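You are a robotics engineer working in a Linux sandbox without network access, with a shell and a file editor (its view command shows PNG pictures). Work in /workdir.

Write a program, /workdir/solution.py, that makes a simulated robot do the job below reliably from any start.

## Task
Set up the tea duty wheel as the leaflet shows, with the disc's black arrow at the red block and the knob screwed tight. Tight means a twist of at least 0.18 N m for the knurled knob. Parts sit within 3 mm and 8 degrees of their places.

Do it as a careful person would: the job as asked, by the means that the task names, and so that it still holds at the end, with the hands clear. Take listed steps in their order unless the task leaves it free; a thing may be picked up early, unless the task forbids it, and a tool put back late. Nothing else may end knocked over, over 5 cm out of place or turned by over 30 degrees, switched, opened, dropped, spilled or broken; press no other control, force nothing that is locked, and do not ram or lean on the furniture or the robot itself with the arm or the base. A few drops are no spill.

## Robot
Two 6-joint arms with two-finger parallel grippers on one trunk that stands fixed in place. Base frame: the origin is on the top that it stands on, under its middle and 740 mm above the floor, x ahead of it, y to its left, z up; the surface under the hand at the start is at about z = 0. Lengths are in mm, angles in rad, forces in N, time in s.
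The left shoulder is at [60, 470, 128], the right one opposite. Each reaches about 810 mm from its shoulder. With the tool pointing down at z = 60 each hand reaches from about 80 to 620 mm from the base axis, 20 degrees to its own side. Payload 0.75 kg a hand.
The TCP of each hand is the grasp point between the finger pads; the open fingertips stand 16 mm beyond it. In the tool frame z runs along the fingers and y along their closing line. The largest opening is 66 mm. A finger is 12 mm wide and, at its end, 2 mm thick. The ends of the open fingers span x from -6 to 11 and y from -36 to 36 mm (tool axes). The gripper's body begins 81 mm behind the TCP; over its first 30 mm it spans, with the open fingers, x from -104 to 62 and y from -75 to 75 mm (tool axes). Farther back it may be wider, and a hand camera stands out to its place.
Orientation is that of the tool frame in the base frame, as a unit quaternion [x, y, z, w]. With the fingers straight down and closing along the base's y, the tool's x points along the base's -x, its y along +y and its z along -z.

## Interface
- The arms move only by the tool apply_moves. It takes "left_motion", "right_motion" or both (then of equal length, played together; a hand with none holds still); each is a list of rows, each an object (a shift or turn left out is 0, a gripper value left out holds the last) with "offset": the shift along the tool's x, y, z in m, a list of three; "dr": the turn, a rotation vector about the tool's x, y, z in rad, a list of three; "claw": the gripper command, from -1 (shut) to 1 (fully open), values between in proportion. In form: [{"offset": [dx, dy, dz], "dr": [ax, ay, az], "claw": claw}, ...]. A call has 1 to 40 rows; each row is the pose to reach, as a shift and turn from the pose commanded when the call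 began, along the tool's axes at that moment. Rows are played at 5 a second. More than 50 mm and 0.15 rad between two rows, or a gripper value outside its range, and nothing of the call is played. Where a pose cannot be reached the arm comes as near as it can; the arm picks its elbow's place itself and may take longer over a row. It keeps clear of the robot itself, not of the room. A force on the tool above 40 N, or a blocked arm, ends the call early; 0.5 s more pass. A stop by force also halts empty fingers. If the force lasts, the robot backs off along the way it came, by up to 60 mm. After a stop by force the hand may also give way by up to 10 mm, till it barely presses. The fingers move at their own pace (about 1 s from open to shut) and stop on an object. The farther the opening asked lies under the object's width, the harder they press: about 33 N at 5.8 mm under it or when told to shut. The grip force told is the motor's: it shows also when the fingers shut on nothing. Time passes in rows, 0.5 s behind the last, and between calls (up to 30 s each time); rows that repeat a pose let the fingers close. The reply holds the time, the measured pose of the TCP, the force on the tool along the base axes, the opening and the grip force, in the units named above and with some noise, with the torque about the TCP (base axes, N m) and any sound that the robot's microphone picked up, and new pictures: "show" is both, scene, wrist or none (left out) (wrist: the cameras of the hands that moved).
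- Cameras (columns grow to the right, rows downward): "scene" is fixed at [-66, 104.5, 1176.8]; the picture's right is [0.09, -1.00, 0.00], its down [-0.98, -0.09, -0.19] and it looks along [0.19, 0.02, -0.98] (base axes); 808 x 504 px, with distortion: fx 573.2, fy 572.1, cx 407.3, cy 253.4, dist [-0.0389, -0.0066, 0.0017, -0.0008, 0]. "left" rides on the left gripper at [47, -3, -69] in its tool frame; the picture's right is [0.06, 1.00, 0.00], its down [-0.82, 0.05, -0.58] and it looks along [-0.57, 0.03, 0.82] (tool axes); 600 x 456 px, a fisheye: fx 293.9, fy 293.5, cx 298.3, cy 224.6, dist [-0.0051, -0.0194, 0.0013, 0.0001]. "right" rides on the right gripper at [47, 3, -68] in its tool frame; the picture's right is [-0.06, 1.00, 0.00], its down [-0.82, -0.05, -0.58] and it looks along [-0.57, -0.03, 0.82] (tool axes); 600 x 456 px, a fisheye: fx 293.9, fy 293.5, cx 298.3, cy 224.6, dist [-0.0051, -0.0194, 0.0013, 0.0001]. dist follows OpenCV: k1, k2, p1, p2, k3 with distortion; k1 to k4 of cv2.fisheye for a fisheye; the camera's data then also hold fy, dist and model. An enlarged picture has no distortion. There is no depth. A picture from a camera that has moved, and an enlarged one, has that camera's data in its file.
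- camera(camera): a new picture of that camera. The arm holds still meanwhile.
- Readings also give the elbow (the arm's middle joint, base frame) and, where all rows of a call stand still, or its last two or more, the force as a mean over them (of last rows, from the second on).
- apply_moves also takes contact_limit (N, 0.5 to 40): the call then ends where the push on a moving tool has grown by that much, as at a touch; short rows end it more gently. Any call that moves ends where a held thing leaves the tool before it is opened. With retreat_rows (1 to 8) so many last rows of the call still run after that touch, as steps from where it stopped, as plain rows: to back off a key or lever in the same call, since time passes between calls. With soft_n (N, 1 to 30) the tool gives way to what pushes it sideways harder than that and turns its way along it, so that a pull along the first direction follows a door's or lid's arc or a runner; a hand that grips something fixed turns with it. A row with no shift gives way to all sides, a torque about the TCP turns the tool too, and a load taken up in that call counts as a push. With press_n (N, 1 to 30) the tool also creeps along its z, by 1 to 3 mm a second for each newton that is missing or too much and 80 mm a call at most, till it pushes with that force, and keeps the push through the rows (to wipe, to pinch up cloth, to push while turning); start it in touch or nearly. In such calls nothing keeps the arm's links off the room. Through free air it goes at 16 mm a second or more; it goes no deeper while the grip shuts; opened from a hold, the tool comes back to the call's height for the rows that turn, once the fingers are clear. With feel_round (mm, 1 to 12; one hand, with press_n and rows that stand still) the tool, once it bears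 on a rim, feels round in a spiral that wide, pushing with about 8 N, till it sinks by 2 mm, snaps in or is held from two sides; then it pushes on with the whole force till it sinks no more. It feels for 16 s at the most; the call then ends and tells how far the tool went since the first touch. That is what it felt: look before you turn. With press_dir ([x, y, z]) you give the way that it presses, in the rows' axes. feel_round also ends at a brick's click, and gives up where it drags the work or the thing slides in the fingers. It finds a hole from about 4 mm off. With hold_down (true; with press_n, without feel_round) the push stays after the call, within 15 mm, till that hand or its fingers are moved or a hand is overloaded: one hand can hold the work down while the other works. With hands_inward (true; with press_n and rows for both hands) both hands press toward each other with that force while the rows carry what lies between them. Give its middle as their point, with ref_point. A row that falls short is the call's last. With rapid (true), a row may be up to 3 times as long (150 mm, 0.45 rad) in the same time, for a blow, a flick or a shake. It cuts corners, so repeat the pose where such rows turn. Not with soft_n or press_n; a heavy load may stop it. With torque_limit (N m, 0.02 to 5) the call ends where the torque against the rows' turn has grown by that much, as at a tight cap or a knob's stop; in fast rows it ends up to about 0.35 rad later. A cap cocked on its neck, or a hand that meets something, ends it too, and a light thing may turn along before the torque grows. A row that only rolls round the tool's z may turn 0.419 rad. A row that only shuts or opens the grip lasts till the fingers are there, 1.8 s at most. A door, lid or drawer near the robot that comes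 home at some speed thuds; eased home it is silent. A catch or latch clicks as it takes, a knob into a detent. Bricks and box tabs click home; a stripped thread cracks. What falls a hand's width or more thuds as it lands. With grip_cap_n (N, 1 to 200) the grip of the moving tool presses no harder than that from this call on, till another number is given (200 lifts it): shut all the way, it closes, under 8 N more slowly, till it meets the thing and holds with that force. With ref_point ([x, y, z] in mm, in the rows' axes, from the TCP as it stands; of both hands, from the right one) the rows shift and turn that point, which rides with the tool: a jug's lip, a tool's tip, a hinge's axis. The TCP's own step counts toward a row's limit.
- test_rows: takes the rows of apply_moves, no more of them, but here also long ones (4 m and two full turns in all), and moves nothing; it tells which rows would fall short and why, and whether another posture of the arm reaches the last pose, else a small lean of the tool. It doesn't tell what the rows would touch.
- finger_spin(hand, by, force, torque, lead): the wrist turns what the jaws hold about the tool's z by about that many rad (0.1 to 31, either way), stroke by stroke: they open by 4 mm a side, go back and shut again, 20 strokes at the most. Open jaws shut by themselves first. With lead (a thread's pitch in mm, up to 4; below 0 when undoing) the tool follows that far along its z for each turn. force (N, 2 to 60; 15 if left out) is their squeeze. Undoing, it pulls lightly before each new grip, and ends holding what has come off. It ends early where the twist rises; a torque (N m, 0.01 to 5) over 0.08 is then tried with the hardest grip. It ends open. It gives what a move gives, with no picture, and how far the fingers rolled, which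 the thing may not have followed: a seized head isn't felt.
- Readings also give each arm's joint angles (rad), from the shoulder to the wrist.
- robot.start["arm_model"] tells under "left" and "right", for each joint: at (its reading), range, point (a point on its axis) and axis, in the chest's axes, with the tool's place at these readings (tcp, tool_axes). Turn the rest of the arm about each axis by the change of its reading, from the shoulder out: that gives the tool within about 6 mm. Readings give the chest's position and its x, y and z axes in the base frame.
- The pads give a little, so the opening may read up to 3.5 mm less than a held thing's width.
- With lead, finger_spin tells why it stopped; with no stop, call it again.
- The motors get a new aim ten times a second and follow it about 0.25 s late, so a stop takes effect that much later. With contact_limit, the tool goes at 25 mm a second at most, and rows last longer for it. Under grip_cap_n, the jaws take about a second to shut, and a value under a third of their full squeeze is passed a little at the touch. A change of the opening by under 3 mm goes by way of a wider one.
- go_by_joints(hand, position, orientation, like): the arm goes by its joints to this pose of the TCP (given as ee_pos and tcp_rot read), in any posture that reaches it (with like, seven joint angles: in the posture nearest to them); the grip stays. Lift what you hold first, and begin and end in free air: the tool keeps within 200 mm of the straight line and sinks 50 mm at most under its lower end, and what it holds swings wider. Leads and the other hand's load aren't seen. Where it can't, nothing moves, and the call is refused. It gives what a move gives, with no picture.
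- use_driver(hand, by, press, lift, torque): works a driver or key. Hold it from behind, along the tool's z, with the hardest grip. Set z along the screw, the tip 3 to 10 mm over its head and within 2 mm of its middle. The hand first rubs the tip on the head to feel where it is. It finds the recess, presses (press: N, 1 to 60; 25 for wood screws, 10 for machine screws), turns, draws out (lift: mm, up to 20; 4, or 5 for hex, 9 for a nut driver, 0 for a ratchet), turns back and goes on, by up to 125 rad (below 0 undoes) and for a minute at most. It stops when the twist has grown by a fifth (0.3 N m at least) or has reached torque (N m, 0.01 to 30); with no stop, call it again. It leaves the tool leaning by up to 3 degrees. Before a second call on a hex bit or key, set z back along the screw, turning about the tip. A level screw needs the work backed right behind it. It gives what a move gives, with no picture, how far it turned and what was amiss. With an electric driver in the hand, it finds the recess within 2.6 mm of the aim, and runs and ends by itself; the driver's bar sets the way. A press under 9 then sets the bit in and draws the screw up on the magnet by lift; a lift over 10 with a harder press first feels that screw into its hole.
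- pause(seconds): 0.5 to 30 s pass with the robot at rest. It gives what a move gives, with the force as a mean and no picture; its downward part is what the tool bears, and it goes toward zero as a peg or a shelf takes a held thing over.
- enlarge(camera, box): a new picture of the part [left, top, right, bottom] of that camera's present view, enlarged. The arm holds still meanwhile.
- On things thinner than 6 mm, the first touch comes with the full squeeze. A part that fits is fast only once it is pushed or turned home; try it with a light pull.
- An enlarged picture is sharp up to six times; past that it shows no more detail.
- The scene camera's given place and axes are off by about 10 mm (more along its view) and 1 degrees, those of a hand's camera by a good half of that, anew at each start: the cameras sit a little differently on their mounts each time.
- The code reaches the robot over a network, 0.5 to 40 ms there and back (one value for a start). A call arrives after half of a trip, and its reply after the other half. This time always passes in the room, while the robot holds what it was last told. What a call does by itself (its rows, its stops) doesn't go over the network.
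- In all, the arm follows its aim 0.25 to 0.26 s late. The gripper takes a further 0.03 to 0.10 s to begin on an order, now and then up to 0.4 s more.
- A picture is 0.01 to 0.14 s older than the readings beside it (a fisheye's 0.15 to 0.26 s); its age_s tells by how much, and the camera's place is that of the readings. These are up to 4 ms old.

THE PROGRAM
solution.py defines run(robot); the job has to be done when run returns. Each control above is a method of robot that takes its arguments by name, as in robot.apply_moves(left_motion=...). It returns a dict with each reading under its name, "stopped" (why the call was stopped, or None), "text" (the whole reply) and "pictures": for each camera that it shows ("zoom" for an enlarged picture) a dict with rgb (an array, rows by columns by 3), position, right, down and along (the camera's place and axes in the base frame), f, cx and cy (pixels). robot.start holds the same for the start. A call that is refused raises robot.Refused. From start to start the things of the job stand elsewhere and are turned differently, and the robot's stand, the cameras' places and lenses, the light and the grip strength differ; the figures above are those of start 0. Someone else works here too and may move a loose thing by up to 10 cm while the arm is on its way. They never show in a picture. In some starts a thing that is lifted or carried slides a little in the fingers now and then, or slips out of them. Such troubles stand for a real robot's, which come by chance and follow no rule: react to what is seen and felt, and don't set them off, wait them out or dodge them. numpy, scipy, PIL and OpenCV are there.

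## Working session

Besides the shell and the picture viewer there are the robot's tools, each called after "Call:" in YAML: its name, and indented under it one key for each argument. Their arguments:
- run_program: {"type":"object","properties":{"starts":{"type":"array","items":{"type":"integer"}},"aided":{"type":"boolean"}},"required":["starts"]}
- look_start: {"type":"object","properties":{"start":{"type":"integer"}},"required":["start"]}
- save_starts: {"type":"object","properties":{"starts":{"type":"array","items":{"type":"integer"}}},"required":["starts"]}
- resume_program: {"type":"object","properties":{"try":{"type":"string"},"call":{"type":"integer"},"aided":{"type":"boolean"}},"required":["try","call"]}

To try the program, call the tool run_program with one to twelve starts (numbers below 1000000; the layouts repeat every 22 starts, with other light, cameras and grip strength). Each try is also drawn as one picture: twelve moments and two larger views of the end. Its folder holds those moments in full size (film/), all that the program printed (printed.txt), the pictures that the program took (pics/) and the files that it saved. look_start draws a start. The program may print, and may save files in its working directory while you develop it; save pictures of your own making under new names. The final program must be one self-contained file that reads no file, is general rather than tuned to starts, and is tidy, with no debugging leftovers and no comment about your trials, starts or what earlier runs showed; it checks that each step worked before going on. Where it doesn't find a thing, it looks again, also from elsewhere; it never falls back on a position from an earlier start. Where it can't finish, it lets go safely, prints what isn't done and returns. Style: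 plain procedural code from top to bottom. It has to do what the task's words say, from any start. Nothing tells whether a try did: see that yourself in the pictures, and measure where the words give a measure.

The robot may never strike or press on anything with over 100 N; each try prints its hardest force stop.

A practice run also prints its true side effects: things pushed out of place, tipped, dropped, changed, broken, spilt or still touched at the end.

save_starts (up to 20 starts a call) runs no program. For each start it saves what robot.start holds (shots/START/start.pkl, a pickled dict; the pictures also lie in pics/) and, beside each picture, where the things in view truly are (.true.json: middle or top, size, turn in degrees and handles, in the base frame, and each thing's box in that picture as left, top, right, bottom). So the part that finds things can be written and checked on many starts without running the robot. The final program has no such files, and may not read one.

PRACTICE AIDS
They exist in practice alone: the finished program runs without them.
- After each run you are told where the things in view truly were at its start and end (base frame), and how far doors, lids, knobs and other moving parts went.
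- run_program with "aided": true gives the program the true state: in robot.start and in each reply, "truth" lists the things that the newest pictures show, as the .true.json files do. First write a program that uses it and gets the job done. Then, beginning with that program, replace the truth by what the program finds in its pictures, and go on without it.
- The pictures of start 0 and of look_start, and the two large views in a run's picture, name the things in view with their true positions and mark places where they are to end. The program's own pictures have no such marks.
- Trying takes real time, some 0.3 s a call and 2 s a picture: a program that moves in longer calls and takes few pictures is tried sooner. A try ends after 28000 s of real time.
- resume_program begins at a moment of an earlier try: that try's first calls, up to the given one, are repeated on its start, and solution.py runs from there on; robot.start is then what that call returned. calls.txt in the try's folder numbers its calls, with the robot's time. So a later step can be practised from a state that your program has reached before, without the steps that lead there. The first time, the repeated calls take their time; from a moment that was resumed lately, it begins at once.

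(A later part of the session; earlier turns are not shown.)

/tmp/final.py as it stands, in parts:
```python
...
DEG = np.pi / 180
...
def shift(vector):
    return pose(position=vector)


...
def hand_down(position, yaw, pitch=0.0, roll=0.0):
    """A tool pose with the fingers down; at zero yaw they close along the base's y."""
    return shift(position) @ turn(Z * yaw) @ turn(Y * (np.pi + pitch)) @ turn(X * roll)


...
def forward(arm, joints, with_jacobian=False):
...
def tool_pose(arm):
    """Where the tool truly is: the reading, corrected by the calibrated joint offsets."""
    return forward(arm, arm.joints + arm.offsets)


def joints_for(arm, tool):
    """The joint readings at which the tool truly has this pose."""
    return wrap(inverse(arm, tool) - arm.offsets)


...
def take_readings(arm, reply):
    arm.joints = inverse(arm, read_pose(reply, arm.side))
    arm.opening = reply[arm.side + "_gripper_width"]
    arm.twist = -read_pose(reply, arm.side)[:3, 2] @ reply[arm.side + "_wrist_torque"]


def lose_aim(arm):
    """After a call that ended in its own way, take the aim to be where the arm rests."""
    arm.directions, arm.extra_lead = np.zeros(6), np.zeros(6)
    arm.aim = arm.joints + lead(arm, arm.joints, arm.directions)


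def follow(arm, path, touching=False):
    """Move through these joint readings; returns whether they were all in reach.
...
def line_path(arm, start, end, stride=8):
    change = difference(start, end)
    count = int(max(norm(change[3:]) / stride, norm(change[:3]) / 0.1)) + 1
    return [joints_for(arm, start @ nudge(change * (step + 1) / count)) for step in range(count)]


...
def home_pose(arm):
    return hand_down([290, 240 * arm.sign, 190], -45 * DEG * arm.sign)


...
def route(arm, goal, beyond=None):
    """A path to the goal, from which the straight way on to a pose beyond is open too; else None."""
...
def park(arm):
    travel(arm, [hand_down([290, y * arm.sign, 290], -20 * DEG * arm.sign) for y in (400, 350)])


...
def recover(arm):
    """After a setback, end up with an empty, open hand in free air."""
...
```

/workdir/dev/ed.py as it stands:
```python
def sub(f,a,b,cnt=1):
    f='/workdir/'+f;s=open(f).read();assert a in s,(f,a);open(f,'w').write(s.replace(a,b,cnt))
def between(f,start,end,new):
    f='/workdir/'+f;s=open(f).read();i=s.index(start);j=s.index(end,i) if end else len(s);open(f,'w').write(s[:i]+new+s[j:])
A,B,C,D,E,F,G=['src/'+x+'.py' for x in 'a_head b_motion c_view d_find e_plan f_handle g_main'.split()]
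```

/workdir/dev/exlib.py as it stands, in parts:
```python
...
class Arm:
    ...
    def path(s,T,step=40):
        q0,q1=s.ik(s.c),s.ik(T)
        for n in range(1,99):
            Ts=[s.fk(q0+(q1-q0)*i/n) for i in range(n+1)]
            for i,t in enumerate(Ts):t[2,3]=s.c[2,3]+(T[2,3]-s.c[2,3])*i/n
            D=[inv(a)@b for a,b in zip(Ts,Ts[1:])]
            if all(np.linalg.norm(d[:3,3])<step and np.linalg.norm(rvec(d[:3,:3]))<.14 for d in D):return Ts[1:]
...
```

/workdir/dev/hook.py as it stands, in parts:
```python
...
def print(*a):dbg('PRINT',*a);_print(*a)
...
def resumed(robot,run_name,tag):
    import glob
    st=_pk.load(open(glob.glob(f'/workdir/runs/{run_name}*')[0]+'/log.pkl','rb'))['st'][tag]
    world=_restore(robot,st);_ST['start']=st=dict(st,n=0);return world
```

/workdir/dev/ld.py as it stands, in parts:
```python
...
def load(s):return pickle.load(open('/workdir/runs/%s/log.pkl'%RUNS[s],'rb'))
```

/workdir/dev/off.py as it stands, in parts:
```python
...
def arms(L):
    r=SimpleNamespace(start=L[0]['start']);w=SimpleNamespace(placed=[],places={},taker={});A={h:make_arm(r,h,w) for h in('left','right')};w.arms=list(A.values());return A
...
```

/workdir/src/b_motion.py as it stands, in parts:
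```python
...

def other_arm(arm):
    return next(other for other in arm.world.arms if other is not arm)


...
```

Call:
run_program:
  starts: [176,179,20,21,181,183,184,185,186,189,190,195]

```text
start 176: the program ran to its end; ended at 1407 s after 920 calls; force stops 0; side effects: none; picture: runs/036_start176/film.png
truly, at the start (base frame, mm): wheel base middle [215.0, 20.0, 43.0], turned -90.0 degrees; red name block middle [264.0, 181.0, 23.0], turned -3.0 degrees; yellow name block middle [150.0, 270.0, 23.0], turned -102.0 degrees; green name block middle [254.0, 244.0, 23.0], turned -48.0 degrees; blue name block middle [76.0, 215.0, 15.0], turned -99.0 degrees; purple name block middle [267.0, 358.0, 23.0], turned 21.0 degrees; orange name block middle [75.0, 310.0, 13.0], turned -80.0 degrees; black spacer middle [152.0, -336.0, 15.0], turned 64.0 degrees; duty disc middle [235.0, -195.0, 19.0], turned 25.0 degrees; pink washer middle [46.0, -96.0, 5.0], turned -94.0 degrees; knurled knob middle [36.0, -250.0, 9.0], turned 178.0 degrees; teal work board middle [270.0, 20.0, 5.0], turned -90.0 degrees; tea duty wheel leaflet middle [543.0, 420.0, 133.0], turned -90.0 degrees
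truly, at the end (base frame, mm): wheel base middle [214.0, 17.0, 43.0], turned -90.0 degrees; red name block middle [135.0, 17.0, 30.0], turned -90.0 degrees; yellow name block middle [174.0, -52.0, 30.0], turned -30.0 degrees; green name block middle [254.0, -52.0, 30.0], turned 29.0 degrees; blue name block middle [294.0, 17.0, 30.0], turned 89.0 degrees; purple name block middle [254.0, 84.0, 30.0], turned 150.0 degrees; orange name block middle [175.0, 85.0, 30.0], turned -150.0 degrees; black spacer middle [214.0, 17.0, 31.0], turned 50.0 degrees; duty disc middle [215.0, 16.0, 45.0], turned -94.0 degrees; pink washer middle [215.0, 16.0, 58.0], turned -149.0 degrees; knurled knob middle [214.0, 17.0, 71.0], turned 116.0 degrees; tea duty wheel leaflet middle [543.0, 420.0, 133.0], turned -90.0 degrees
The wheel is set up.

start 179: the program ran to its end; ended at 1334 s after 1021 calls; force stops 0; side effects: none; picture: runs/036_start179/film.png
truly, at the start (base frame, mm): wheel base middle [202.0, 27.0, 43.0], turned 97.0 degrees; red name block middle [230.0, 185.0, 23.0], turned -82.0 degrees; yellow name block middle [174.0, 275.0, 23.0], turned -136.0 degrees; green name block middle [284.0, 212.0, 23.0], turned 76.0 degrees; blue name block middle [150.0, 185.0, 23.0], turned -95.0 degrees; purple name block middle [313.0, 301.0, 23.0], turned -131.0 degrees; orange name block middle [177.0, 385.0, 23.0], turned 113.0 degrees; black spacer middle [-15.0, -148.0, 5.0], turned 154.0 degrees; duty disc middle [254.0, -184.0, 19.0], turned 66.0 degrees; pink washer middle [18.0, -75.0, 5.0], turned -124.0 degrees; knurled knob middle [185.0, -309.0, 19.0], turned -103.0 degrees; tea duty wheel leaflet middle [543.0, 420.0, 133.0],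 turned -90.0 degrees; teal work board middle [270.0, 20.0, 5.0], turned -90.0 degrees
truly, at the end (base frame, mm): wheel base middle [202.0, 29.0, 43.0], turned 97.0 degrees; red name block middle [123.0, 20.0, 30.0], turned -83.0 degrees; yellow name block middle [171.0, -43.0, 30.0], turned -23.0 degrees; green name block middle [249.0, -34.0, 30.0], turned 37.0 degrees; blue name block middle [281.0, 39.0, 30.0], turned 97.0 degrees; purple name block middle [232.0, 102.0, 30.0], turned 157.0 degrees; orange name block middle [154.0, 92.0, 30.0], turned -143.0 degrees; duty disc middle [201.0, 29.0, 45.0], turned -84.0 degrees; pink washer middle [201.0, 29.0, 58.0], turned -25.0 degrees; knurled knob middle [202.0, 29.0, 71.0], turned -97.0 degrees; tea duty wheel leaflet middle [543.0, 420.0, 133.0], turned -90.0 degrees
The wheel is set up.

start 20: the program ran to its end; ended at 1365 s after 980 calls; force stops 0; side effects: none; picture: runs/036_start20/film.png
truly, at the start (base frame, mm): wheel base middle [215.0, 20.0, 43.0], turned -90.0 degrees; red name block middle [230.0, 185.0, 23.0], turned -82.0 degrees; yellow name block middle [66.0, 337.0, 13.0], turned -24.0 degrees; green name block middle [230.0, 270.0, 23.0], turned -75.0 degrees; blue name block middle [160.0, 216.0, 23.0], turned 75.0 degrees; purple name block middle [207.0, 363.0, 23.0], turned 102.0 degrees; orange name block middle [150.0, 353.0, 23.0], turned -80.0 degrees; black spacer middle [-24.0, -145.0, 5.0], turned 69.0 degrees; duty disc middle [268.0, -191.0, 19.0], turned 28.0 degrees; pink washer middle [27.0, -248.0, 5.0], turned 166.0 degrees; knurled knob middle [44.0, -294.0, 9.0], turned 109.0 degrees; tea duty wheel leaflet middle [543.0,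 420.0, 133.0], turned -90.0 degrees; teal work board middle [270.0, 20.0, 5.0], turned -90.0 degrees
truly, at the end (base frame, mm): wheel base middle [215.0, 22.0, 43.0], turned -90.0 degrees; red name block middle [136.0, 22.0, 30.0], turned -89.0 degrees; yellow name block middle [176.0, -47.0, 30.0], turned -30.0 degrees; green name block middle [254.0, -47.0, 30.0], turned 30.0 degrees; blue name block middle [293.0, 22.0, 30.0], turned 90.0 degrees; purple name block middle [254.0, 90.0, 30.0], turned 150.0 degrees; orange name block middle [175.0, 90.0, 30.0], turned -150.0 degrees; duty disc middle [215.0, 22.0, 45.0], turned -92.0 degrees; pink washer middle [215.0, 22.0, 58.0], turned 128.0 degrees; knurled knob middle [215.0, 22.0, 71.0], turned 37.0 degrees; tea duty wheel leaflet middle [543.0, 420.0, 133.0], turned -90.0 degrees
The wheel is set up.

start 21: the program ran to its end; ended at 1370 s after 962 calls; force stops 0; side effects: none; picture: runs/036_start21/film.png
truly, at the start (base frame, mm): wheel base middle [215.0, 20.0, 43.0], turned -90.0 degrees; red name block middle [209.0, 230.0, 23.0], turned 81.0 degrees; yellow name block middle [150.0, 270.0, 23.0], turned -102.0 degrees; green name block middle [311.0, 305.0, 23.0], turned -93.0 degrees; blue name block middle [104.0, 200.0, 23.0], turned 2.0 degrees; purple name block middle [252.0, 376.0, 23.0], turned 24.0 degrees; orange name block middle [74.0, 340.0, 17.0], turned 145.0 degrees; black spacer middle [137.0, -248.0, 15.0], turned 173.0 degrees; duty disc middle [262.0, -240.0, 19.0], turned -127.0 degrees; pink washer middle [146.0, -118.0, 15.0], turned 57.0 degrees; knurled knob middle [78.0, -258.0, 9.0], turned 0.0 degrees; teal work board middle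 [270.0, 20.0, 5.0], turned -90.0 degrees; tea duty wheel leaflet middle [543.0, 420.0, 133.0], turned -90.0 degrees
truly, at the end (base frame, mm): wheel base middle [214.0, 20.0, 43.0], turned -89.0 degrees; red name block middle [135.0, 19.0, 30.0], turned -90.0 degrees; yellow name block middle [175.0, -49.0, 30.0], turned -29.0 degrees; green name block middle [254.0, -48.0, 30.0], turned 31.0 degrees; blue name block middle [294.0, 21.0, 30.0], turned 91.0 degrees; purple name block middle [252.0, 89.0, 30.0], turned 151.0 degrees; orange name block middle [174.0, 88.0, 30.0], turned -149.0 degrees; duty disc middle [214.0, 20.0, 45.0], turned -91.0 degrees; pink washer middle [214.0, 20.0, 58.0], turned 35.0 degrees; knurled knob middle [214.0, 20.0, 71.0], turned 1.0 degrees; tea duty wheel leaflet middle [543.0, 420.0, 133.0], turned -90.0 degrees
The wheel is set up.

start 181: the program ran to its end; ended at 1472 s after 1019 calls; force stops 0; side effects: none; picture: runs/036_start181/film.png
truly, at the start (base frame, mm): wheel base middle [215.0, 20.0, 43.0], turned -90.0 degrees; red name block middle [175.0, 281.0, 23.0], turned 9.0 degrees; yellow name block middle [71.0, 318.0, 13.0], turned -146.0 degrees; green name block middle [245.0, 324.0, 23.0], turned 174.0 degrees; blue name block middle [80.0, 244.0, 17.0], turned 164.0 degrees; purple name block middle [272.0, 408.0, 13.0], turned -4.0 degrees; orange name block middle [150.0, 353.0, 23.0], turned -80.0 degrees; black spacer middle [1.0, -124.0, 5.0], turned 66.0 degrees; duty disc middle [165.0, -169.0, 19.0], turned -176.0 degrees; pink washer middle [266.0, -301.0, 15.0], turned -87.0 degrees; knurled knob middle [68.0, -233.0, 9.0], turned -110.0 degrees; tea duty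 wheel leaflet middle [543.0, 420.0, 133.0], turned -90.0 degrees
truly, at the end (base frame, mm): wheel base middle [215.0, 19.0, 43.0], turned -90.0 degrees; red name block middle [136.0, 19.0, 30.0], turned -90.0 degrees; yellow name block middle [175.0, -50.0, 30.0], turned -30.0 degrees; green name block middle [254.0, -49.0, 30.0], turned 30.0 degrees; blue name block middle [294.0, 18.0, 30.0], turned 90.0 degrees; purple name block middle [254.0, 86.0, 30.0], turned 150.0 degrees; orange name block middle [175.0, 86.0, 30.0], turned -150.0 degrees; duty disc middle [214.0, 18.0, 45.0], turned -92.0 degrees; pink washer middle [215.0, 19.0, 58.0], turned -51.0 degrees; knurled knob middle [215.0, 19.0, 71.0], turned -123.0 degrees; tea duty wheel leaflet middle [543.0, 420.0, 133.0], turned -90.0 degrees
disc: it sticks on the way down
The wheel is set up.

start 183: the program ran to its end; ended at 726 s after 1024 calls; force stops 0; side effects: none; picture: runs/036_start183/film.png
truly, at the start (base frame, mm): wheel base middle [202.0, -17.0, 43.0], turned 2.0 degrees; red name block middle [244.0, 168.0, 23.0], turned -138.0 degrees; yellow name block middle [212.0, 267.0, 23.0], turned -128.0 degrees; green name block middle [319.0, 274.0, 23.0], turned 110.0 degrees; blue name block middle [172.0, 203.0, 23.0], turned -176.0 degrees; purple name block middle [309.0, 366.0, 23.0], turned 1.0 degrees; orange name block middle [180.0, 403.0, 19.0], turned -128.0 degrees; black spacer middle [33.0, -168.0, 5.0], turned 109.0 degrees; duty disc middle [255.0, -227.0, 19.0], turned -74.0 degrees; pink washer middle [117.0, -170.0, 15.0], turned 16.0 degrees; knurled knob middle [127.0, -301.0, 19.0], turned -42.0 degrees; teal work board middle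 [270.0, 20.0, 5.0], turned -90.0 degrees; tea duty wheel leaflet middle [543.0, 420.0, 133.0], turned -90.0 degrees
truly, at the end (base frame, mm): wheel base middle [202.0, -17.0, 43.0], turned 2.0 degrees; red name block middle [132.0, 19.0, 30.0], turned -118.0 degrees; yellow name block middle [135.0, -59.0, 30.0], turned -57.0 degrees; green name block middle [205.0, -95.0, 30.0], turned 2.0 degrees; blue name block middle [172.0, 203.0, 23.0], turned -176.0 degrees; purple name block middle [309.0, 366.0, 23.0], turned 1.0 degrees; orange name block middle [287.0, 116.0, 23.0], turned 126.0 degrees; black spacer middle [33.0, -168.0, 5.0], turned 109.0 degrees; duty disc middle [255.0, -227.0, 19.0], turned -74.0 degrees; pink washer middle [117.0, -170.0, 15.0], turned 16.0 degrees; knurled knob middle [127.0, -301.0, 19.0], turned -42.0 degrees; teal work board middle [270.0, 20.0, 5.0], turned -90.0 degrees; tea duty wheel leaflet middle [543.0, 420.0, 133.0], turned -90.0 degrees
orange: the left arm finds no way to where it should go
the left arm does not reach far enough
orange: the left arm finds no way to where it should go
orange: the left arm finds no way to where it should go
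orange: the left arm finds no way to where it should go
orange: the left arm finds no way to where it should go
orange: the left arm finds no way to where it should go
orange: the left arm finds no way to where it should go
orange: the left arm finds no way to where it should go
orange: the left arm finds no way to where it should go
orange: the left arm finds no way to where it should go
orange: the left arm finds no way to where it should go
orange: the left arm finds no way to where it should go
orange: the left arm finds no way to where it should go
the left arm finds no way to where it should go
Not done: orange, purple, blue, spacer, disc, washer, knob

start 184: the program ran to its end; ended at 1289 s after 884 calls; force stops 0; side effects: none; picture: runs/036_start184/film.png
truly, at the start (base frame, mm): wheel base middle [215.0, 20.0, 43.0], turned -90.0 degrees; red name block middle [213.0, 209.0, 23.0], turned 175.0 degrees; yellow name block middle [150.0, 270.0, 23.0], turned -102.0 degrees; green name block middle [230.0, 270.0, 23.0], turned -75.0 degrees; blue name block middle [85.0, 196.0, 19.0], turned -48.0 degrees; purple name block middle [170.0, 359.0, 23.0], turned -35.0 degrees; orange name block middle [58.0, 287.0, 13.0], turned 24.0 degrees; black spacer middle [21.0, -310.0, 5.0], turned 80.0 degrees; duty disc middle [235.0, -195.0, 19.0], turned 25.0 degrees; pink washer middle [-30.0, -78.0, 5.0], turned -162.0 degrees; knurled knob middle [124.0, -347.0, 19.0], turned -104.0 degrees; teal work board middle [270.0, 20.0, 5.0], turned -90.0 degrees; tea duty wheel leaflet middle [543.0, 420.0, 133.0], turned -90.0 degrees
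truly, at the end (base frame, mm): wheel base middle [213.0, 17.0, 43.0], turned -90.0 degrees; red name block middle [133.0, 16.0, 30.0], turned -91.0 degrees; yellow name block middle [173.0, -52.0, 30.0], turned -30.0 degrees; green name block middle [252.0, -52.0, 30.0], turned 30.0 degrees; blue name block middle [292.0, 17.0, 30.0], turned 90.0 degrees; purple name block middle [252.0, 86.0, 30.0], turned 150.0 degrees; orange name block middle [173.0, 84.0, 30.0], turned -150.0 degrees; duty disc middle [212.0, 16.0, 45.0], turned -92.0 degrees; pink washer middle [212.0, 17.0, 58.0], turned -172.0 degrees; knurled knob middle [213.0, 17.0, 71.0], turned -129.0 degrees; tea duty wheel leaflet middle [543.0, 420.0, 133.0], turned -90.0 degrees
The wheel is set up.

start 185: the program ran to its end; ended at 1413 s after 1079 calls; force stops 0; side effects: none; picture: runs/036_start185/film.png
truly, at the start (base frame, mm): wheel base middle [190.0, -18.0, 43.0], turned -90.0 degrees; red name block middle [176.0, 132.0, 23.0], turned 79.0 degrees; yellow name block middle [137.0, 209.0, 23.0], turned 169.0 degrees; green name block middle [275.0, 194.0, 23.0], turned -32.0 degrees; blue name block middle [125.0, 147.0, 23.0], turned -95.0 degrees; purple name block middle [240.0, 317.0, 23.0], turned -61.0 degrees; orange name block middle [106.0, 345.0, 23.0], turned 148.0 degrees; black spacer middle [-33.0, 166.0, 5.0], turned -12.0 degrees; duty disc middle [243.0, -292.0, 19.0], turned 90.0 degrees; pink washer middle [100.0, -313.0, 15.0], turned -66.0 degrees; knurled knob middle [116.0, -358.0, 19.0], turned 159.0 degrees; teal work board middle [245.0, -18.0, 5.0], turned -90.0 degrees; tea duty wheel leaflet middle [543.0, 420.0, 133.0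], turned -90.0 degrees
truly, at the end (base frame, mm): wheel base middle [191.0, -17.0, 43.0], turned -90.0 degrees; red name block middle [112.0, -17.0, 30.0], turned -89.0 degrees; yellow name block middle [152.0, -86.0, 30.0], turned -30.0 degrees; green name block middle [231.0, -86.0, 30.0], turned 30.0 degrees; blue name block middle [270.0, -17.0, 30.0], turned 90.0 degrees; purple name block middle [230.0, 51.0, 30.0], turned 150.0 degrees; orange name block middle [152.0, 51.0, 30.0], turned -150.0 degrees; black spacer middle [191.0, -17.0, 31.0], turned 27.0 degrees; duty disc middle [191.0, -17.0, 45.0], turned -91.0 degrees; pink washer middle [191.0, -17.0, 58.0], turned -101.0 degrees; knurled knob middle [191.0, -17.0, 71.0], turned 172.0 degrees; tea duty wheel leaflet middle [543.0, 420.0, 133.0], turned -90.0 degrees
The wheel is set up.

start 186: the program ran to its end; ended at 1362 s after 917 calls; force stops 0; side effects: none; picture: runs/036_start186/film.png
truly, at the start (base frame, mm): wheel base middle [215.0, 20.0, 43.0], turned -90.0 degrees; red name block middle [194.0, 193.0, 23.0], turned -111.0 degrees; yellow name block middle [61.0, 208.0, 13.0], turned -164.0 degrees; green name block middle [230.0, 270.0, 23.0], turned -75.0 degrees; blue name block middle [51.0, 125.0, 13.0], turned -158.0 degrees; purple name block middle [166.0, 339.0, 23.0], turned -156.0 degrees; orange name block middle [49.0, 291.0, 13.0], turned -159.0 degrees; black spacer middle [-65.0, -117.0, 5.0], turned -179.0 degrees; duty disc middle [249.0, -213.0, 19.0], turned -107.0 degrees; pink washer middle [149.0, -221.0, 15.0], turned -29.0 degrees; knurled knob middle [117.0, -337.0, 19.0], turned 0.0 degrees; teal work board middle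 [270.0, 20.0, 5.0], turned -90.0 degrees; tea duty wheel leaflet middle [543.0, 420.0, 133.0], turned -90.0 degrees
truly, at the end (base frame, mm): wheel base middle [214.0, 17.0, 43.0], turned -90.0 degrees; red name block middle [135.0, 17.0, 30.0], turned -90.0 degrees; yellow name block middle [175.0, -51.0, 30.0], turned -30.0 degrees; green name block middle [254.0, -52.0, 30.0], turned 30.0 degrees; blue name block middle [293.0, 17.0, 30.0], turned 90.0 degrees; purple name block middle [253.0, 85.0, 30.0], turned 150.0 degrees; orange name block middle [174.0, 85.0, 30.0], turned -150.0 degrees; duty disc middle [214.0, 16.0, 45.0], turned -92.0 degrees; pink washer middle [214.0, 17.0, 58.0], turned -47.0 degrees; knurled knob middle [214.0, 17.0, 71.0], turned -6.0 degrees; tea duty wheel leaflet middle [543.0, 420.0, 133.0], turned -90.0 degrees
The wheel is set up.

start 189: the program ran to its end; ended at 1361 s after 1194 calls; force stops 0; side effects: none; picture: runs/036_start189/film.png
truly, at the start (base frame, mm): wheel base middle [203.0, 35.0, 43.0], turned -90.0 degrees; red name block middle [241.0, 184.0, 23.0], turned 75.0 degrees; yellow name block middle [169.0, 284.0, 23.0], turned 103.0 degrees; green name block middle [321.0, 320.0, 23.0], turned 0.0 degrees; blue name block middle [121.0, 194.0, 23.0], turned 126.0 degrees; purple name block middle [191.0, 399.0, 23.0], turned -88.0 degrees; orange name block middle [90.0, 351.0, 23.0], turned 33.0 degrees; black spacer middle [102.0, -287.0, 15.0], turned 62.0 degrees; duty disc middle [254.0, -168.0, 19.0], turned -127.0 degrees; pink washer middle [141.0, -375.0, 5.0], turned -79.0 degrees; knurled knob middle [196.0, -306.0, 19.0], turned -84.0 degrees; tea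 duty wheel leaflet middle [543.0, 420.0, 133.0], turned -90.0 degrees; teal work board middle [258.0, 35.0, 5.0], turned -90.0 degrees
truly, at the end (base frame, mm): wheel base middle [202.0, 35.0, 43.0], turned -90.0 degrees; red name block middle [123.0, 35.0, 30.0], turned -91.0 degrees; yellow name block middle [163.0, -34.0, 30.0], turned -30.0 degrees; green name block middle [242.0, -34.0, 30.0], turned 30.0 degrees; blue name block middle [282.0, 35.0, 30.0], turned 90.0 degrees; purple name block middle [242.0, 103.0, 30.0], turned 150.0 degrees; orange name block middle [163.0, 103.0, 30.0], turned -150.0 degrees; duty disc middle [203.0, 35.0, 45.0], turned -92.0 degrees; pink washer middle [203.0, 35.0, 58.0], turned -68.0 degrees; knurled knob middle [202.0, 35.0, 71.0], turned -84.0 degrees; tea duty wheel leaflet middle [543.0, 420.0, 133.0], turned -90.0 degrees
The wheel is set up.

start 190: the program ran to its end; ended at 1294 s after 921 calls; force stops 0; side effects: none; picture: runs/036_start190/film.png
truly, at the start (base frame, mm): wheel base middle [215.0, 20.0, 43.0], turned -90.0 degrees; red name block middle [259.0, 155.0, 23.0], turned -176.0 degrees; yellow name block middle [83.0, 204.0, 17.0], turned 104.0 degrees; green name block middle [254.0, 258.0, 23.0], turned 163.0 degrees; blue name block middle [150.0, 185.0, 23.0], turned -95.0 degrees; purple name block middle [202.0, 381.0, 23.0], turned 39.0 degrees; orange name block middle [161.0, 310.0, 23.0], turned 98.0 degrees; black spacer middle [-47.0, -191.0, 5.0], turned -26.0 degrees; duty disc middle [259.0, -265.0, 19.0], turned -102.0 degrees; pink washer middle [222.0, -142.0, 15.0], turned 132.0 degrees; knurled knob middle [90.0, -311.0, 12.0], turned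 -156.0 degrees; teal work board middle [270.0, 20.0, 5.0], turned -90.0 degrees; tea duty wheel leaflet middle [543.0, 420.0, 133.0], turned -90.0 degrees
truly, at the end (base frame, mm): wheel base middle [214.0, 18.0, 43.0], turned -90.0 degrees; red name block middle [135.0, 18.0, 30.0], turned -90.0 degrees; yellow name block middle [175.0, -51.0, 30.0], turned -30.0 degrees; green name block middle [253.0, -50.0, 30.0], turned 30.0 degrees; blue name block middle [293.0, 18.0, 30.0], turned 90.0 degrees; purple name block middle [254.0, 86.0, 30.0], turned 149.0 degrees; orange name block middle [174.0, 87.0, 30.0], turned -150.0 degrees; duty disc middle [214.0, 18.0, 45.0], turned -92.0 degrees; pink washer middle [214.0, 18.0, 58.0], turned 132.0 degrees; knurled knob middle [214.0, 18.0, 71.0], turned -167.0 degrees; tea duty wheel leaflet middle [543.0, 420.0, 133.0], turned -90.0 degrees
The wheel is set up.

start 195: the program ran to its end; ended at 1705 s after 1872 calls; force stops 1, the hardest at 59 N; side effects: none; picture: runs/036_start195/film.png
truly, at the start (base frame, mm): wheel base middle [215.0, 20.0, 43.0], turned -90.0 degrees; red name block middle [274.0, 228.0, 23.0], turned 10.0 degrees; yellow name block middle [76.0, 246.0, 13.0], turned -10.0 degrees; green name block middle [169.0, 267.0, 23.0], turned 168.0 degrees; blue name block middle [86.0, 174.0, 18.0], turned 75.0 degrees; purple name block middle [144.0, 362.0, 23.0], turned -4.0 degrees; orange name block middle [78.0, 321.0, 13.0], turned 106.0 degrees; black spacer middle [4.0, -162.0, 5.0], turned -47.0 degrees; duty disc middle [235.0, -195.0, 19.0], turned 25.0 degrees; pink washer middle [235.0, -322.0, 15.0], turned 6.0 degrees; knurled knob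 middle [146.0, -328.0, 19.0], turned 157.0 degrees; tea duty wheel leaflet middle [543.0, 420.0, 133.0], turned -90.0 degrees; teal work board middle [270.0, 20.0, 5.0], turned -90.0 degrees
truly, at the end (base frame, mm): wheel base middle [215.0, 20.0, 43.0], turned -90.0 degrees; red name block middle [136.0, 20.0, 30.0], turned -90.0 degrees; yellow name block middle [176.0, -48.0, 30.0], turned -30.0 degrees; green name block middle [255.0, -48.0, 30.0], turned 30.0 degrees; blue name block middle [294.0, 20.0, 30.0], turned 90.0 degrees; purple name block middle [254.0, 88.0, 30.0], turned 150.0 degrees; orange name block middle [175.0, 88.0, 30.0], turned -150.0 degrees; black spacer middle [215.0, 20.0, 31.0], turned -76.0 degrees; duty disc middle [235.0, -195.0, 19.0], turned 25.0 degrees; pink washer middle [235.0, -322.0, 15.0], turned 6.0 degrees; knurled knob middle [146.0, -328.0, 19.0], turned 157.0 degrees; tea duty wheel leaflet middle [543.0, 420.0, 133.0], turned -90.0 degrees
spacer: the right arm stopped: stopped in row 13 (right hand): the force on the tool passed its limit at 59 N (the readings are from after the stop) (hand on the robot's body); the commanded pose is now the measured one
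spacer: it sticks on the way down
spacer: the left arm finds no way to where it should go
spacer: the left arm finds no way to where it should go
spacer: the left arm finds no way to where it should go
spacer: the left arm finds no way to where it should go
spacer: the left arm finds no way to where it should go
spacer: the left arm finds no way to where it should go
Not done: spacer, disc, washer, knob
```

```bash
cd /workdir; ls runs/036_start183 | head; ls runs/036_start183/pics | tail -4; head -c 600 runs/036_start183/calls.txt; echo; for s in 183 195; do echo == $s; python3 - <<E
import itertools,re
L=[l.rstrip('\n') for l in open('/workdir/runs/036_start$s/calls.txt')]
def key(l):return 'test' if 'test_rows' in l else l
out=[]
for k,g in itertools.groupby(L,key):
    g=list(g);out.append(g[0][:70]+(f'  x{len(g)}' if len(g)>1 else ''))
big=[i for i,o in enumerate(out) if re.search(r'x(\d\d+)$',o)]
print('\n'.join(out[i] for i in big));print('...');print('\n'.join(out[-28:]))
E
done
```

```text
calls.txt
film
film.png
pics
printed.txt
solution.py
565_zoom.json
565_zoom.png
571_zoom.json
571_zoom.png
1 0.1 s test_rows
2 3.3 s apply_moves
3 3.4 s test_rows
4 8.3 s apply_moves
5 9.3 s pause
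6 9.3 s camera
7 10.7 s test_rows
8 16.0 s apply_moves
9 17.5 s apply_moves
10 18.5 s pause
11 18.5 s camera
12 19.6 s test_rows
13 24.9 s apply_moves
14 26.0 s apply_moves
15 27.0 s pause
16 27.0 s camera
17 28.1 s test_rows
18 31.8 s apply_moves
19 32.8 s pause
20 32.8 s camera
21 33.7 s test_rows
22 37.6 s apply_moves
23 38.6 s pause
24 38.6 s camera
25 39.5 s test_rows
26 42.0 s apply_moves
27 43.0 s pause
28 43.0 s camera
29 44.0 s test_rows
30 46.7 s apply_moves
31 47.7 s pause
32 47.7 s camera
33 4
== 183
312 455.5 s test_rows  x144
556 626.7 s test_rows  x150
708 648.8 s test_rows  x24
734 655.6 s test_rows  x24
760 662.4 s test_rows  x24
786 669.7 s test_rows  x24
812 676.2 s test_rows  x24
838 682.5 s test_rows  x24
864 688.8 s test_rows  x24
890 695.4 s test_rows  x24
916 701.8 s test_rows  x24
942 708.3 s test_rows  x24
968 714.6 s test_rows  x24
994 720.2 s test_rows  x24
...
785 669.5 s apply_moves
786 669.7 s test_rows  x24
810 675.0 s apply_moves
811 676.1 s apply_moves
812 676.2 s test_rows  x24
836 681.3 s apply_moves
837 682.4 s apply_moves
838 682.5 s test_rows  x24
862 687.6 s apply_moves
863 688.7 s apply_moves
864 688.8 s test_rows  x24
888 694.2 s apply_moves
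889 695.3 s apply_moves
890 695.4 s test_rows  x24
914 700.5 s apply_moves
915 701.6 s apply_moves
916 701.8 s test_rows  x24
940 707.1 s apply_moves
941 708.2 s apply_moves
942 708.3 s test_rows  x24
966 713.4 s apply_moves
967 714.5 s apply_moves
968 714.6 s test_rows  x24
992 719.0 s apply_moves
993 720.1 s apply_moves
994 720.2 s test_rows  x24
1018 725.0 s apply_moves
1019 725.1 s test_rows  x6
== 195
376 542.0 s test_rows  x145
770 959.5 s test_rows  x63
837 981.5 s test_rows  x55
961 1106.7 s test_rows  x64
1029 1128.4 s test_rows  x55
1157 1245.5 s test_rows  x67
1228 1266.7 s test_rows  x55
1355 1383.1 s test_rows  x65
1424 1403.8 s test_rows  x55
1549 1517.5 s test_rows  x63
1616 1535.9 s test_rows  x55
1740 1658.7 s test_rows  x69
1813 1681.5 s test_rows  x55
...
1723 1624.0 s test_rows
1724 1626.6 s apply_moves
1725 1627.6 s pause
1726 1627.6 s camera
1727 1627.7 s test_rows
1728 1630.4 s apply_moves
1729 1631.4 s pause
1730 1631.5 s camera
1731 1631.6 s test_rows
1732 1636.2 s apply_moves
1733 1637.2 s pause
1734 1637.2 s camera
1735 1637.4 s test_rows
1736 1640.7 s apply_moves
1737 1641.7 s pause
1738 1641.7 s camera
1739 1657.9 s apply_moves
1740 1658.7 s test_rows  x69
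1809 1674.8 s apply_moves
1810 1680.0 s apply_moves
1811 1681.0 s pause
1812 1681.0 s enlarge
1813 1681.5 s test_rows  x55
1868 1693.7 s apply_moves
1869 1693.9 s test_rows
1870 1699.2 s apply_moves
1871 1704.5 s apply_moves
1872 1705.3 s apply_moves
```

View /workdir/runs/036_start183/film.png

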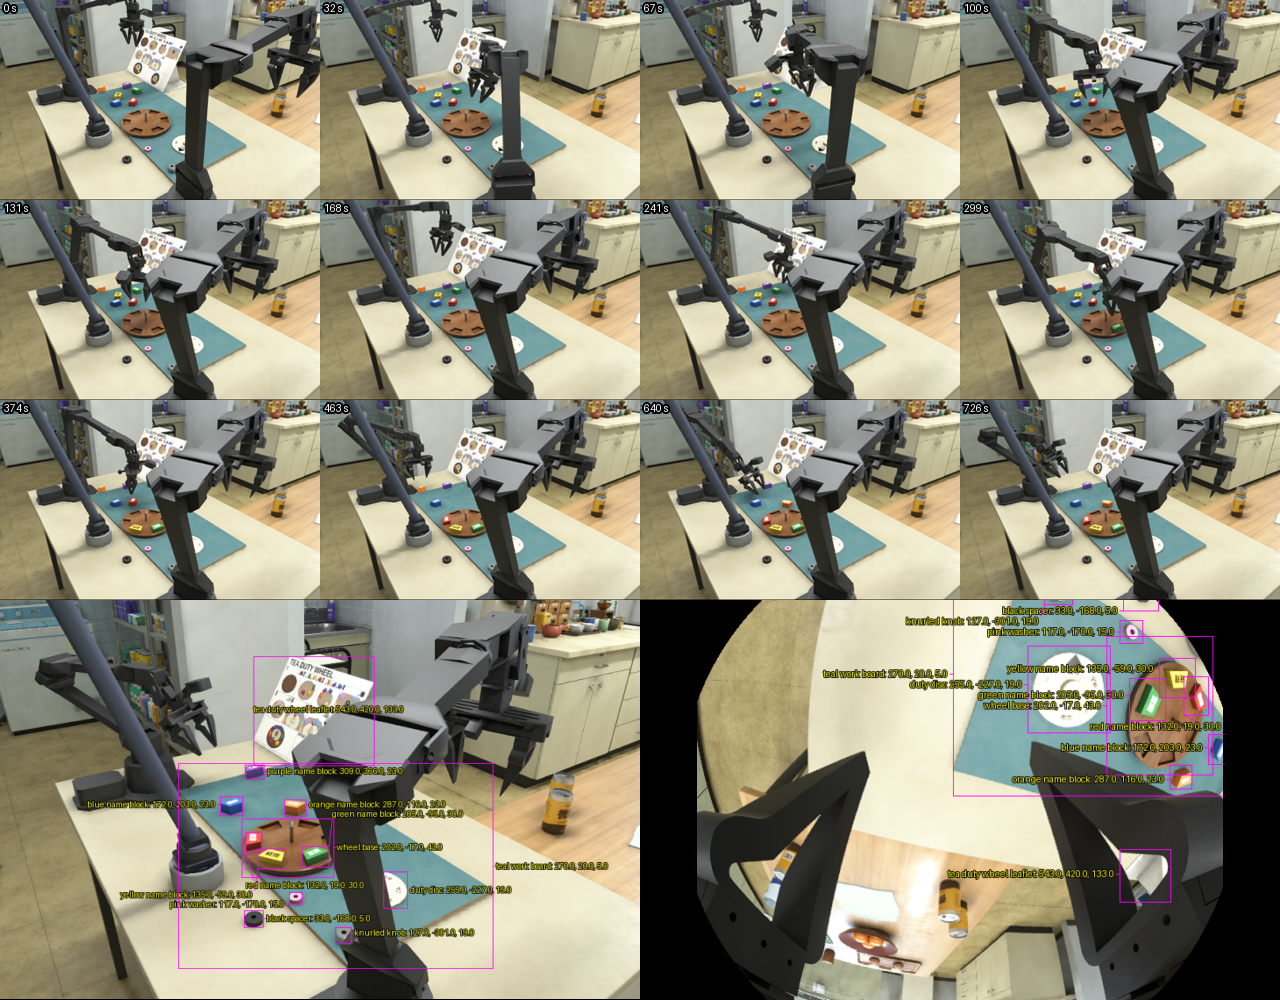

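```bash
cd /workdir; cat > /tmp/seq.py <<'E'
import itertools,re,sys,glob,json,os,numpy as np
s,a,b=sys.argv[1],int(sys.argv[2]),int(sys.argv[3])
d=f'/workdir/runs/036_start{s}'
L=[l.split() for l in open(d+'/calls.txt')]
P=[int(l[0]) for l in L if l[3] in('camera','enlarge')]
F=sorted([f for f in glob.glob(d+'/pics/*.json') if not os.path.basename(f).startswith('000_') and 'true' not in f],key=lambda f:int(os.path.basename(f).split('_')[0]))
M=dict(zip(P[::-1],F[::-1]));o=[]
for k,g in itertools.groupby([l for l in L if a<=int(l[0])<=b],lambda l:l[3] if l[3] in('test_rows','apply_moves') else l[0]):
    g=list(g);n=int(g[0][0])
    if g[0][3]=='pause':continue
    if n in M:
        j=json.load(open(M[n]));o.append(f"\n[{n} {os.path.basename(M[n])[:-5]} at {np.round(j['position']).astype(int).tolist()} along {np.round(j['along'],2).tolist()}]")
    else:o.append(f'{n}:{g[0][3][0]}{len(g)}')
print(' '.join(o))
E
python3 /tmp/seq.py 183 295 740; echo; python3 /tmp/seq.py 195 640 960 | grep -v "_left at\|_right at" ; cat runs/036_start195/printed.txt | head -3 | cut -c1-100
```

```text
295:t1 296:a1 297:t4 301:a2 
[304 343_zoom at [139, 430, 167] along [0.46, -0.25, -0.85]] 305:t2 307:a3 
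[311 350_zoom at [183, 357, 167] along [-0.06, 0.59, -0.81]] 312:t144 456:a4 
[461 502_zoom at [182, 438, 156] along [0.16, -0.39, -0.91]] 462:a5 
[468 509_zoom at [176, 436, 140] along [0.16, -0.39, -0.9]] 469:t2 471:a6 477:t1 478:a1 
[480 522_zoom at [289, 165, 170] along [-0.01, -0.54, -0.84]] 481:t1 482:a1 
[484 526_zoom at [332, 97, 166] along [-0.53, 0.3, -0.79]] 485:t3 488:a2 
[491 533_zoom at [292, 124, 162] along [-0.27, -0.13, -0.95]] 492:a4 
[497 540_zoom at [305, 132, 150] along [-0.28, -0.14, -0.95]] 498:t2 500:a7 507:t1 508:a1 
[510 553_zoom at [331, 143, 178] along [-0.52, -0.27, -0.81]] 511:t1 512:a1 
[514 557_zoom at [248, 142, 181] along [0.49, -0.24, -0.84]] 515:t3 518:a2 
[521 565_zoom at [305, 80, 166] along [0.16, 0.38, -0.91]] 522:a4 
[527 571_zoom at [290, 88, 154] along [0.17, 0.38, -0.91]] 528:t6 534:a8 542:t9 551:a1 552:t3 555:a1 556:t150 706:a2 708:t24 732:a2 734:t7


[647 696_zoom at [18, -215, 164] along [0.07, 0.55, -0.83]] 648:t1 649:a1 
[651 700_zoom at [-30, -165, 160] along [0.62, -0.04, -0.78]] 652:t2 654:a2 
[657 707_zoom at [15, -206, 129] along [0.02, 0.57, -0.82]] 658:a4 662:t2 664:a2 666:t3 669:a7 676:t1 677:a1 
[679 730_zoom at [265, -141, 161] along [0.53, 0.23, -0.81]] 680:t1 681:a1 
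[683 734_zoom at [307, -73, 156] along [0.01, -0.63, -0.78]] 684:t2 686:a3 
[690 741_zoom at [282, -160, 137] along [0.33, 0.43, -0.84]] 691:a5 696:t2 698:a1 
[700 751_zoom at [211, 8, 180] along [0.36, 0.44, -0.82]] 
[707 758_zoom at [194, -14, 174] along [0.37, 0.45, -0.81]] 708:a10 718:t1 719:a1 
[836 890_zoom at [-206, 360, 109] along [0.66, 0.67, -0.35]] 837:t55 892:a1 893:t1 894:a4 898:t1 899:a1 
[901 956_zoom at [126, -365, 177] along [0.32, 0.44, -0.84]] 902:t1 903:a1 
[905 960_zoom at [202, -339, 172] along [-0.54, -0.05, -0.84]] 906:a1 907:t1 908:a3 
spacer: the right arm stopped: stopped in row 13 (right hand): the force on the tool passed its limi
spacer: it sticks on the way down
spacer: the left arm finds no way to where it should go
```

View /workdir/runs/036_start195/film.png

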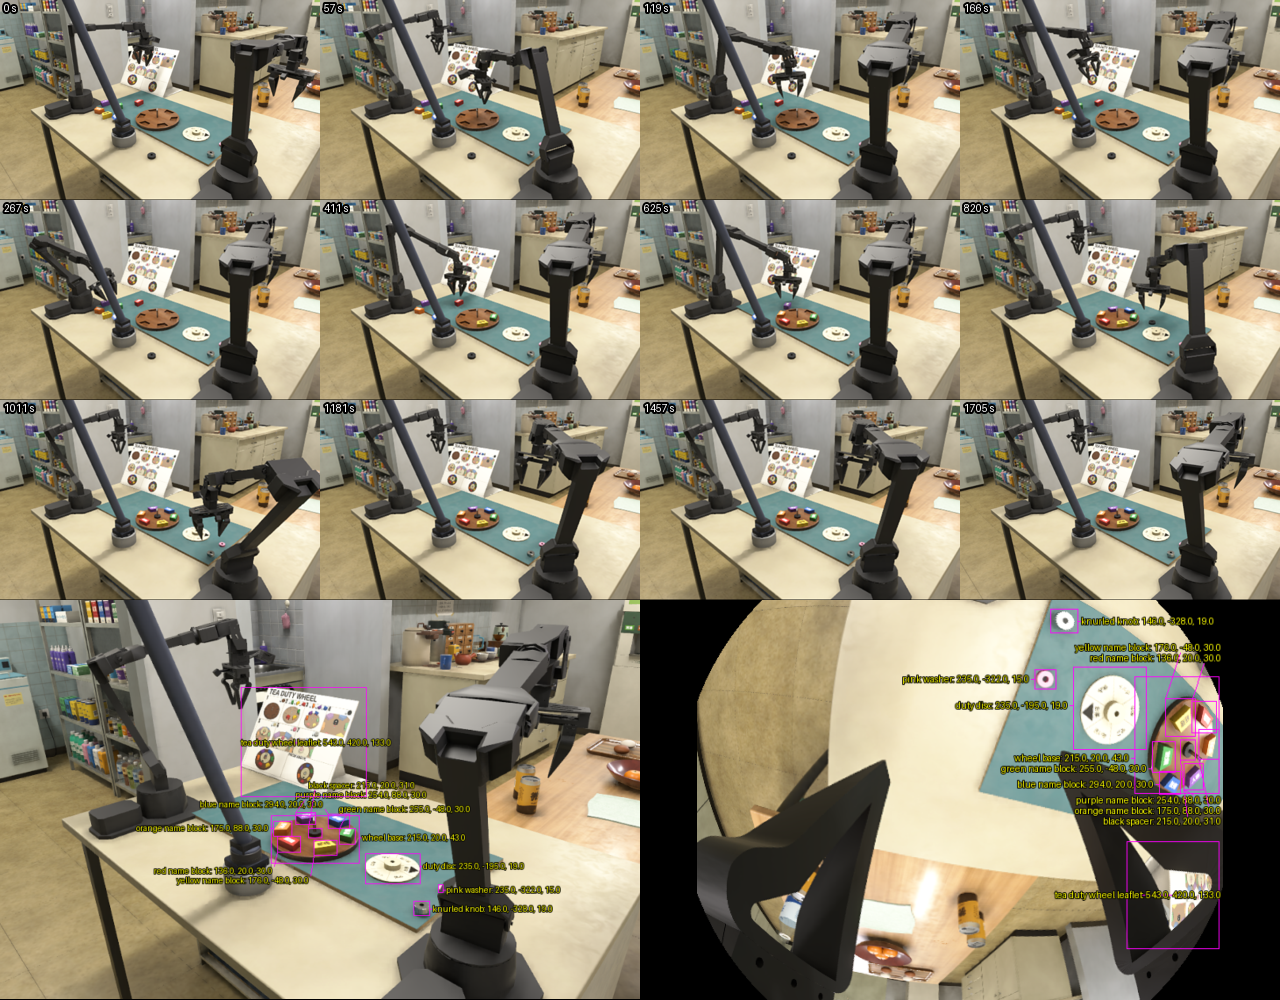

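```bash
cd /workdir; cat > /tmp/t.py <<'E'
import pickle,glob,numpy as np
for d in sorted(glob.glob('/workdir/runs/034_*')+glob.glob('/workdir/runs/029_*')):
    L=pickle.load(open(d+'/log.pkl','rb'))['log']
    Q=np.array([r[s+'_joint angles'] for n,k,r in L for s in('left','right') if s+'_joint angles' in r])
    print(d[-12:],'q6 min %.2f max %.2f |q5| max %.2f |q3| %.3f'%(Q[:,5].min(),Q[:,5].max(),abs(Q[:,4]).max(),abs(Q[:,2]).max()))
E
./py /tmp/t.py
cat > /tmp/e.py <<'E'
from ed import *
sub(B,'def other_arm(arm):','''def untangle(arm):
    """Where no path of the tool leads out of the arm's posture, go back to the usual one by the joints."""
    follow(arm, line_path(arm, tool_pose(arm), shift(Z * max(0, 190 - tool_pose(arm)[2, 3])) @ tool_pose(arm)))
    joints = joints_for(arm, hand_down([250, 260 * arm.sign, 240], -45 * DEG * arm.sign))
    goal = forward(arm, joints)
    take_readings(arm, arm.robot.go_by_joints(
        hand=arm.side, position=goal[:3, 3].tolist(), orientation=Rotation.from_matrix(goal[:3, :3]).as_quat().tolist(),
        like=np.insert(joints, 2, 0).tolist()))
    lose_aim(arm)


def other_arm(arm):''')
E
./py /tmp/e.py
cat > dev/x_stuck.py <<'E'
import re as _re
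def BODY(robot):
    dbg(robot.start['text'][:900])
    world=resumed(robot,'034_start161','red')
    arm=world.active=world.arms[1];arm.offsets=np.zeros(6);arm.holding=None
    def state(tag):
        r=robot.pause(seconds=.5);take_readings(arm,r);dbg(tag,np.array(r['left_joint angles']),'mine',arm.joints,tool_pose(arm)[:3,3],'axis',tool_pose(arm)[:3,2])
    state('start');lose_aim(arm)
    dbg(route(arm,home_pose(arm)) is None)
    for n,k,r in _LOG[-3:]:dbg(_re.sub(r'row [\d, ]+\(','(',r['text'])[:300])
    recover(arm);state('recovered');dbg(route(arm,home_pose(arm)) is None)
    untangle(arm);dbg(_LOG[-1][2]['text'][-500:]);state('untangled')
    dbg(route(arm,home_pose(arm)) is None);park(arm);state('parked')
E
./mk dev/x_stuck.py
```

```text
029_start110 q6 min 0.18 max 1.95 |q5| max 1.31 |q3| 0.000
029_start112 q6 min 0.57 max 1.88 |q5| max 0.37 |q3| 0.000
029_start113 q6 min 0.71 max 1.93 |q5| max 0.36 |q3| 0.000
029_start115 q6 min 0.80 max 1.86 |q5| max 0.40 |q3| 0.000
029_start117 q6 min 0.81 max 1.90 |q5| max 0.48 |q3| 0.000
029_start118 q6 min 0.45 max 1.99 |q5| max 0.38 |q3| 0.000
029_start119 q6 min 0.85 max 1.87 |q5| max 0.61 |q3| 0.000
029_start123 q6 min 0.79 max 2.03 |q5| max 0.36 |q3| 0.000
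029_start125 q6 min 0.78 max 1.85 |q5| max 0.36 |q3| 0.000
029_start126 q6 min 0.83 max 1.93 |q5| max 0.55 |q3| 0.000
029_start127 q6 min 0.81 max 1.90 |q5| max 0.41 |q3| 0.000
029_start128 q6 min 0.74 max 1.86 |q5| max 0.37 |q3| 0.000
034_start154 q6 min 0.52 max 1.94 |q5| max 1.30 |q3| 0.000
034_start155 q6 min 0.83 max 1.94 |q5| max 0.55 |q3| 0.000
034_start158 q6 min 0.81 max 1.89 |q5| max 0.40 |q3| 0.000
034_start159 q6 min 0.73 max 1.85 |q5| max 0.40 |q3| 0.000
034_start160 q6 min 0.51 max 1.86 |q5| max 0.55 |q3| 0.000
034_start161 q6 min 0.82 max 1.90 |q5| max 0.48 |q3| 0.000
034_start162 q6 min 0.81 max 1.91 |q5| max 0.39 |q3| 0.000
034_start164 q6 min 0.82 max 1.86 |q5| max 0.35 |q3| 0.000
034_start165 q6 min 0.82 max 1.99 |q5| max 0.68 |q3| 0.000
034_start166 q6 min 0.80 max 1.89 |q5| max 0.38 |q3| 0.000
034_start168 q6 min 0.83 max 1.91 |q5| max 0.41 |q3| 0.000
034_start173 q6 min 0.46 max 1.88 |q5| max 0.78 |q3| 0.000
```

Call:
resume_program:
  try: "036_start183"
  call: 555

```text
start 183: the program ran to its end; ended at 644 s after 16 calls; force stops 0; side effects: none; picture: runs/037_start183/film.png
truly, at the start (base frame, mm): wheel base middle [202.0, -17.0, 43.0], turned 2.0 degrees; red name block middle [244.0, 168.0, 23.0], turned -138.0 degrees; yellow name block middle [212.0, 267.0, 23.0], turned -128.0 degrees; green name block middle [319.0, 274.0, 23.0], turned 110.0 degrees; blue name block middle [172.0, 203.0, 23.0], turned -176.0 degrees; purple name block middle [309.0, 366.0, 23.0], turned 1.0 degrees; orange name block middle [180.0, 403.0, 19.0], turned -128.0 degrees; black spacer middle [33.0, -168.0, 5.0], turned 109.0 degrees; duty disc middle [255.0, -227.0, 19.0], turned -74.0 degrees; pink washer middle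 [117.0, -170.0, 15.0], turned 16.0 degrees; knurled knob middle [127.0, -301.0, 19.0], turned -42.0 degrees; teal work board middle [270.0, 20.0, 5.0], turned -90.0 degrees; tea duty wheel leaflet middle [543.0, 420.0, 133.0], turned -90.0 degrees
truly, at the end (base frame, mm): wheel base middle [202.0, -17.0, 43.0], turned 2.0 degrees; red name block middle [132.0, 19.0, 30.0], turned -118.0 degrees; yellow name block middle [135.0, -59.0, 30.0], turned -57.0 degrees; green name block middle [205.0, -95.0, 30.0], turned 2.0 degrees; blue name block middle [172.0, 203.0, 23.0], turned -176.0 degrees; purple name block middle [309.0, 366.0, 23.0], turned 1.0 degrees; orange name block middle [287.0, 116.0, 23.0], turned 126.0 degrees; black spacer middle [33.0, -168.0, 5.0], turned 109.0 degrees; duty disc middle [255.0, -227.0, 19.0], turned -74.0 degrees; pink washer middle [117.0, -170.0, 15.0], turned 16.0 degrees; knurled knob middle [127.0, -301.0, 19.0], turned -42.0 degrees; tea duty wheel leaflet middle [543.0, 420.0, 133.0], turned -90.0 degrees
the left arm stopped: stopped in row 2 (left hand): the arm was blocked; the commanded pose is now the measured one
calls 16 wall 17 cpu 2
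```

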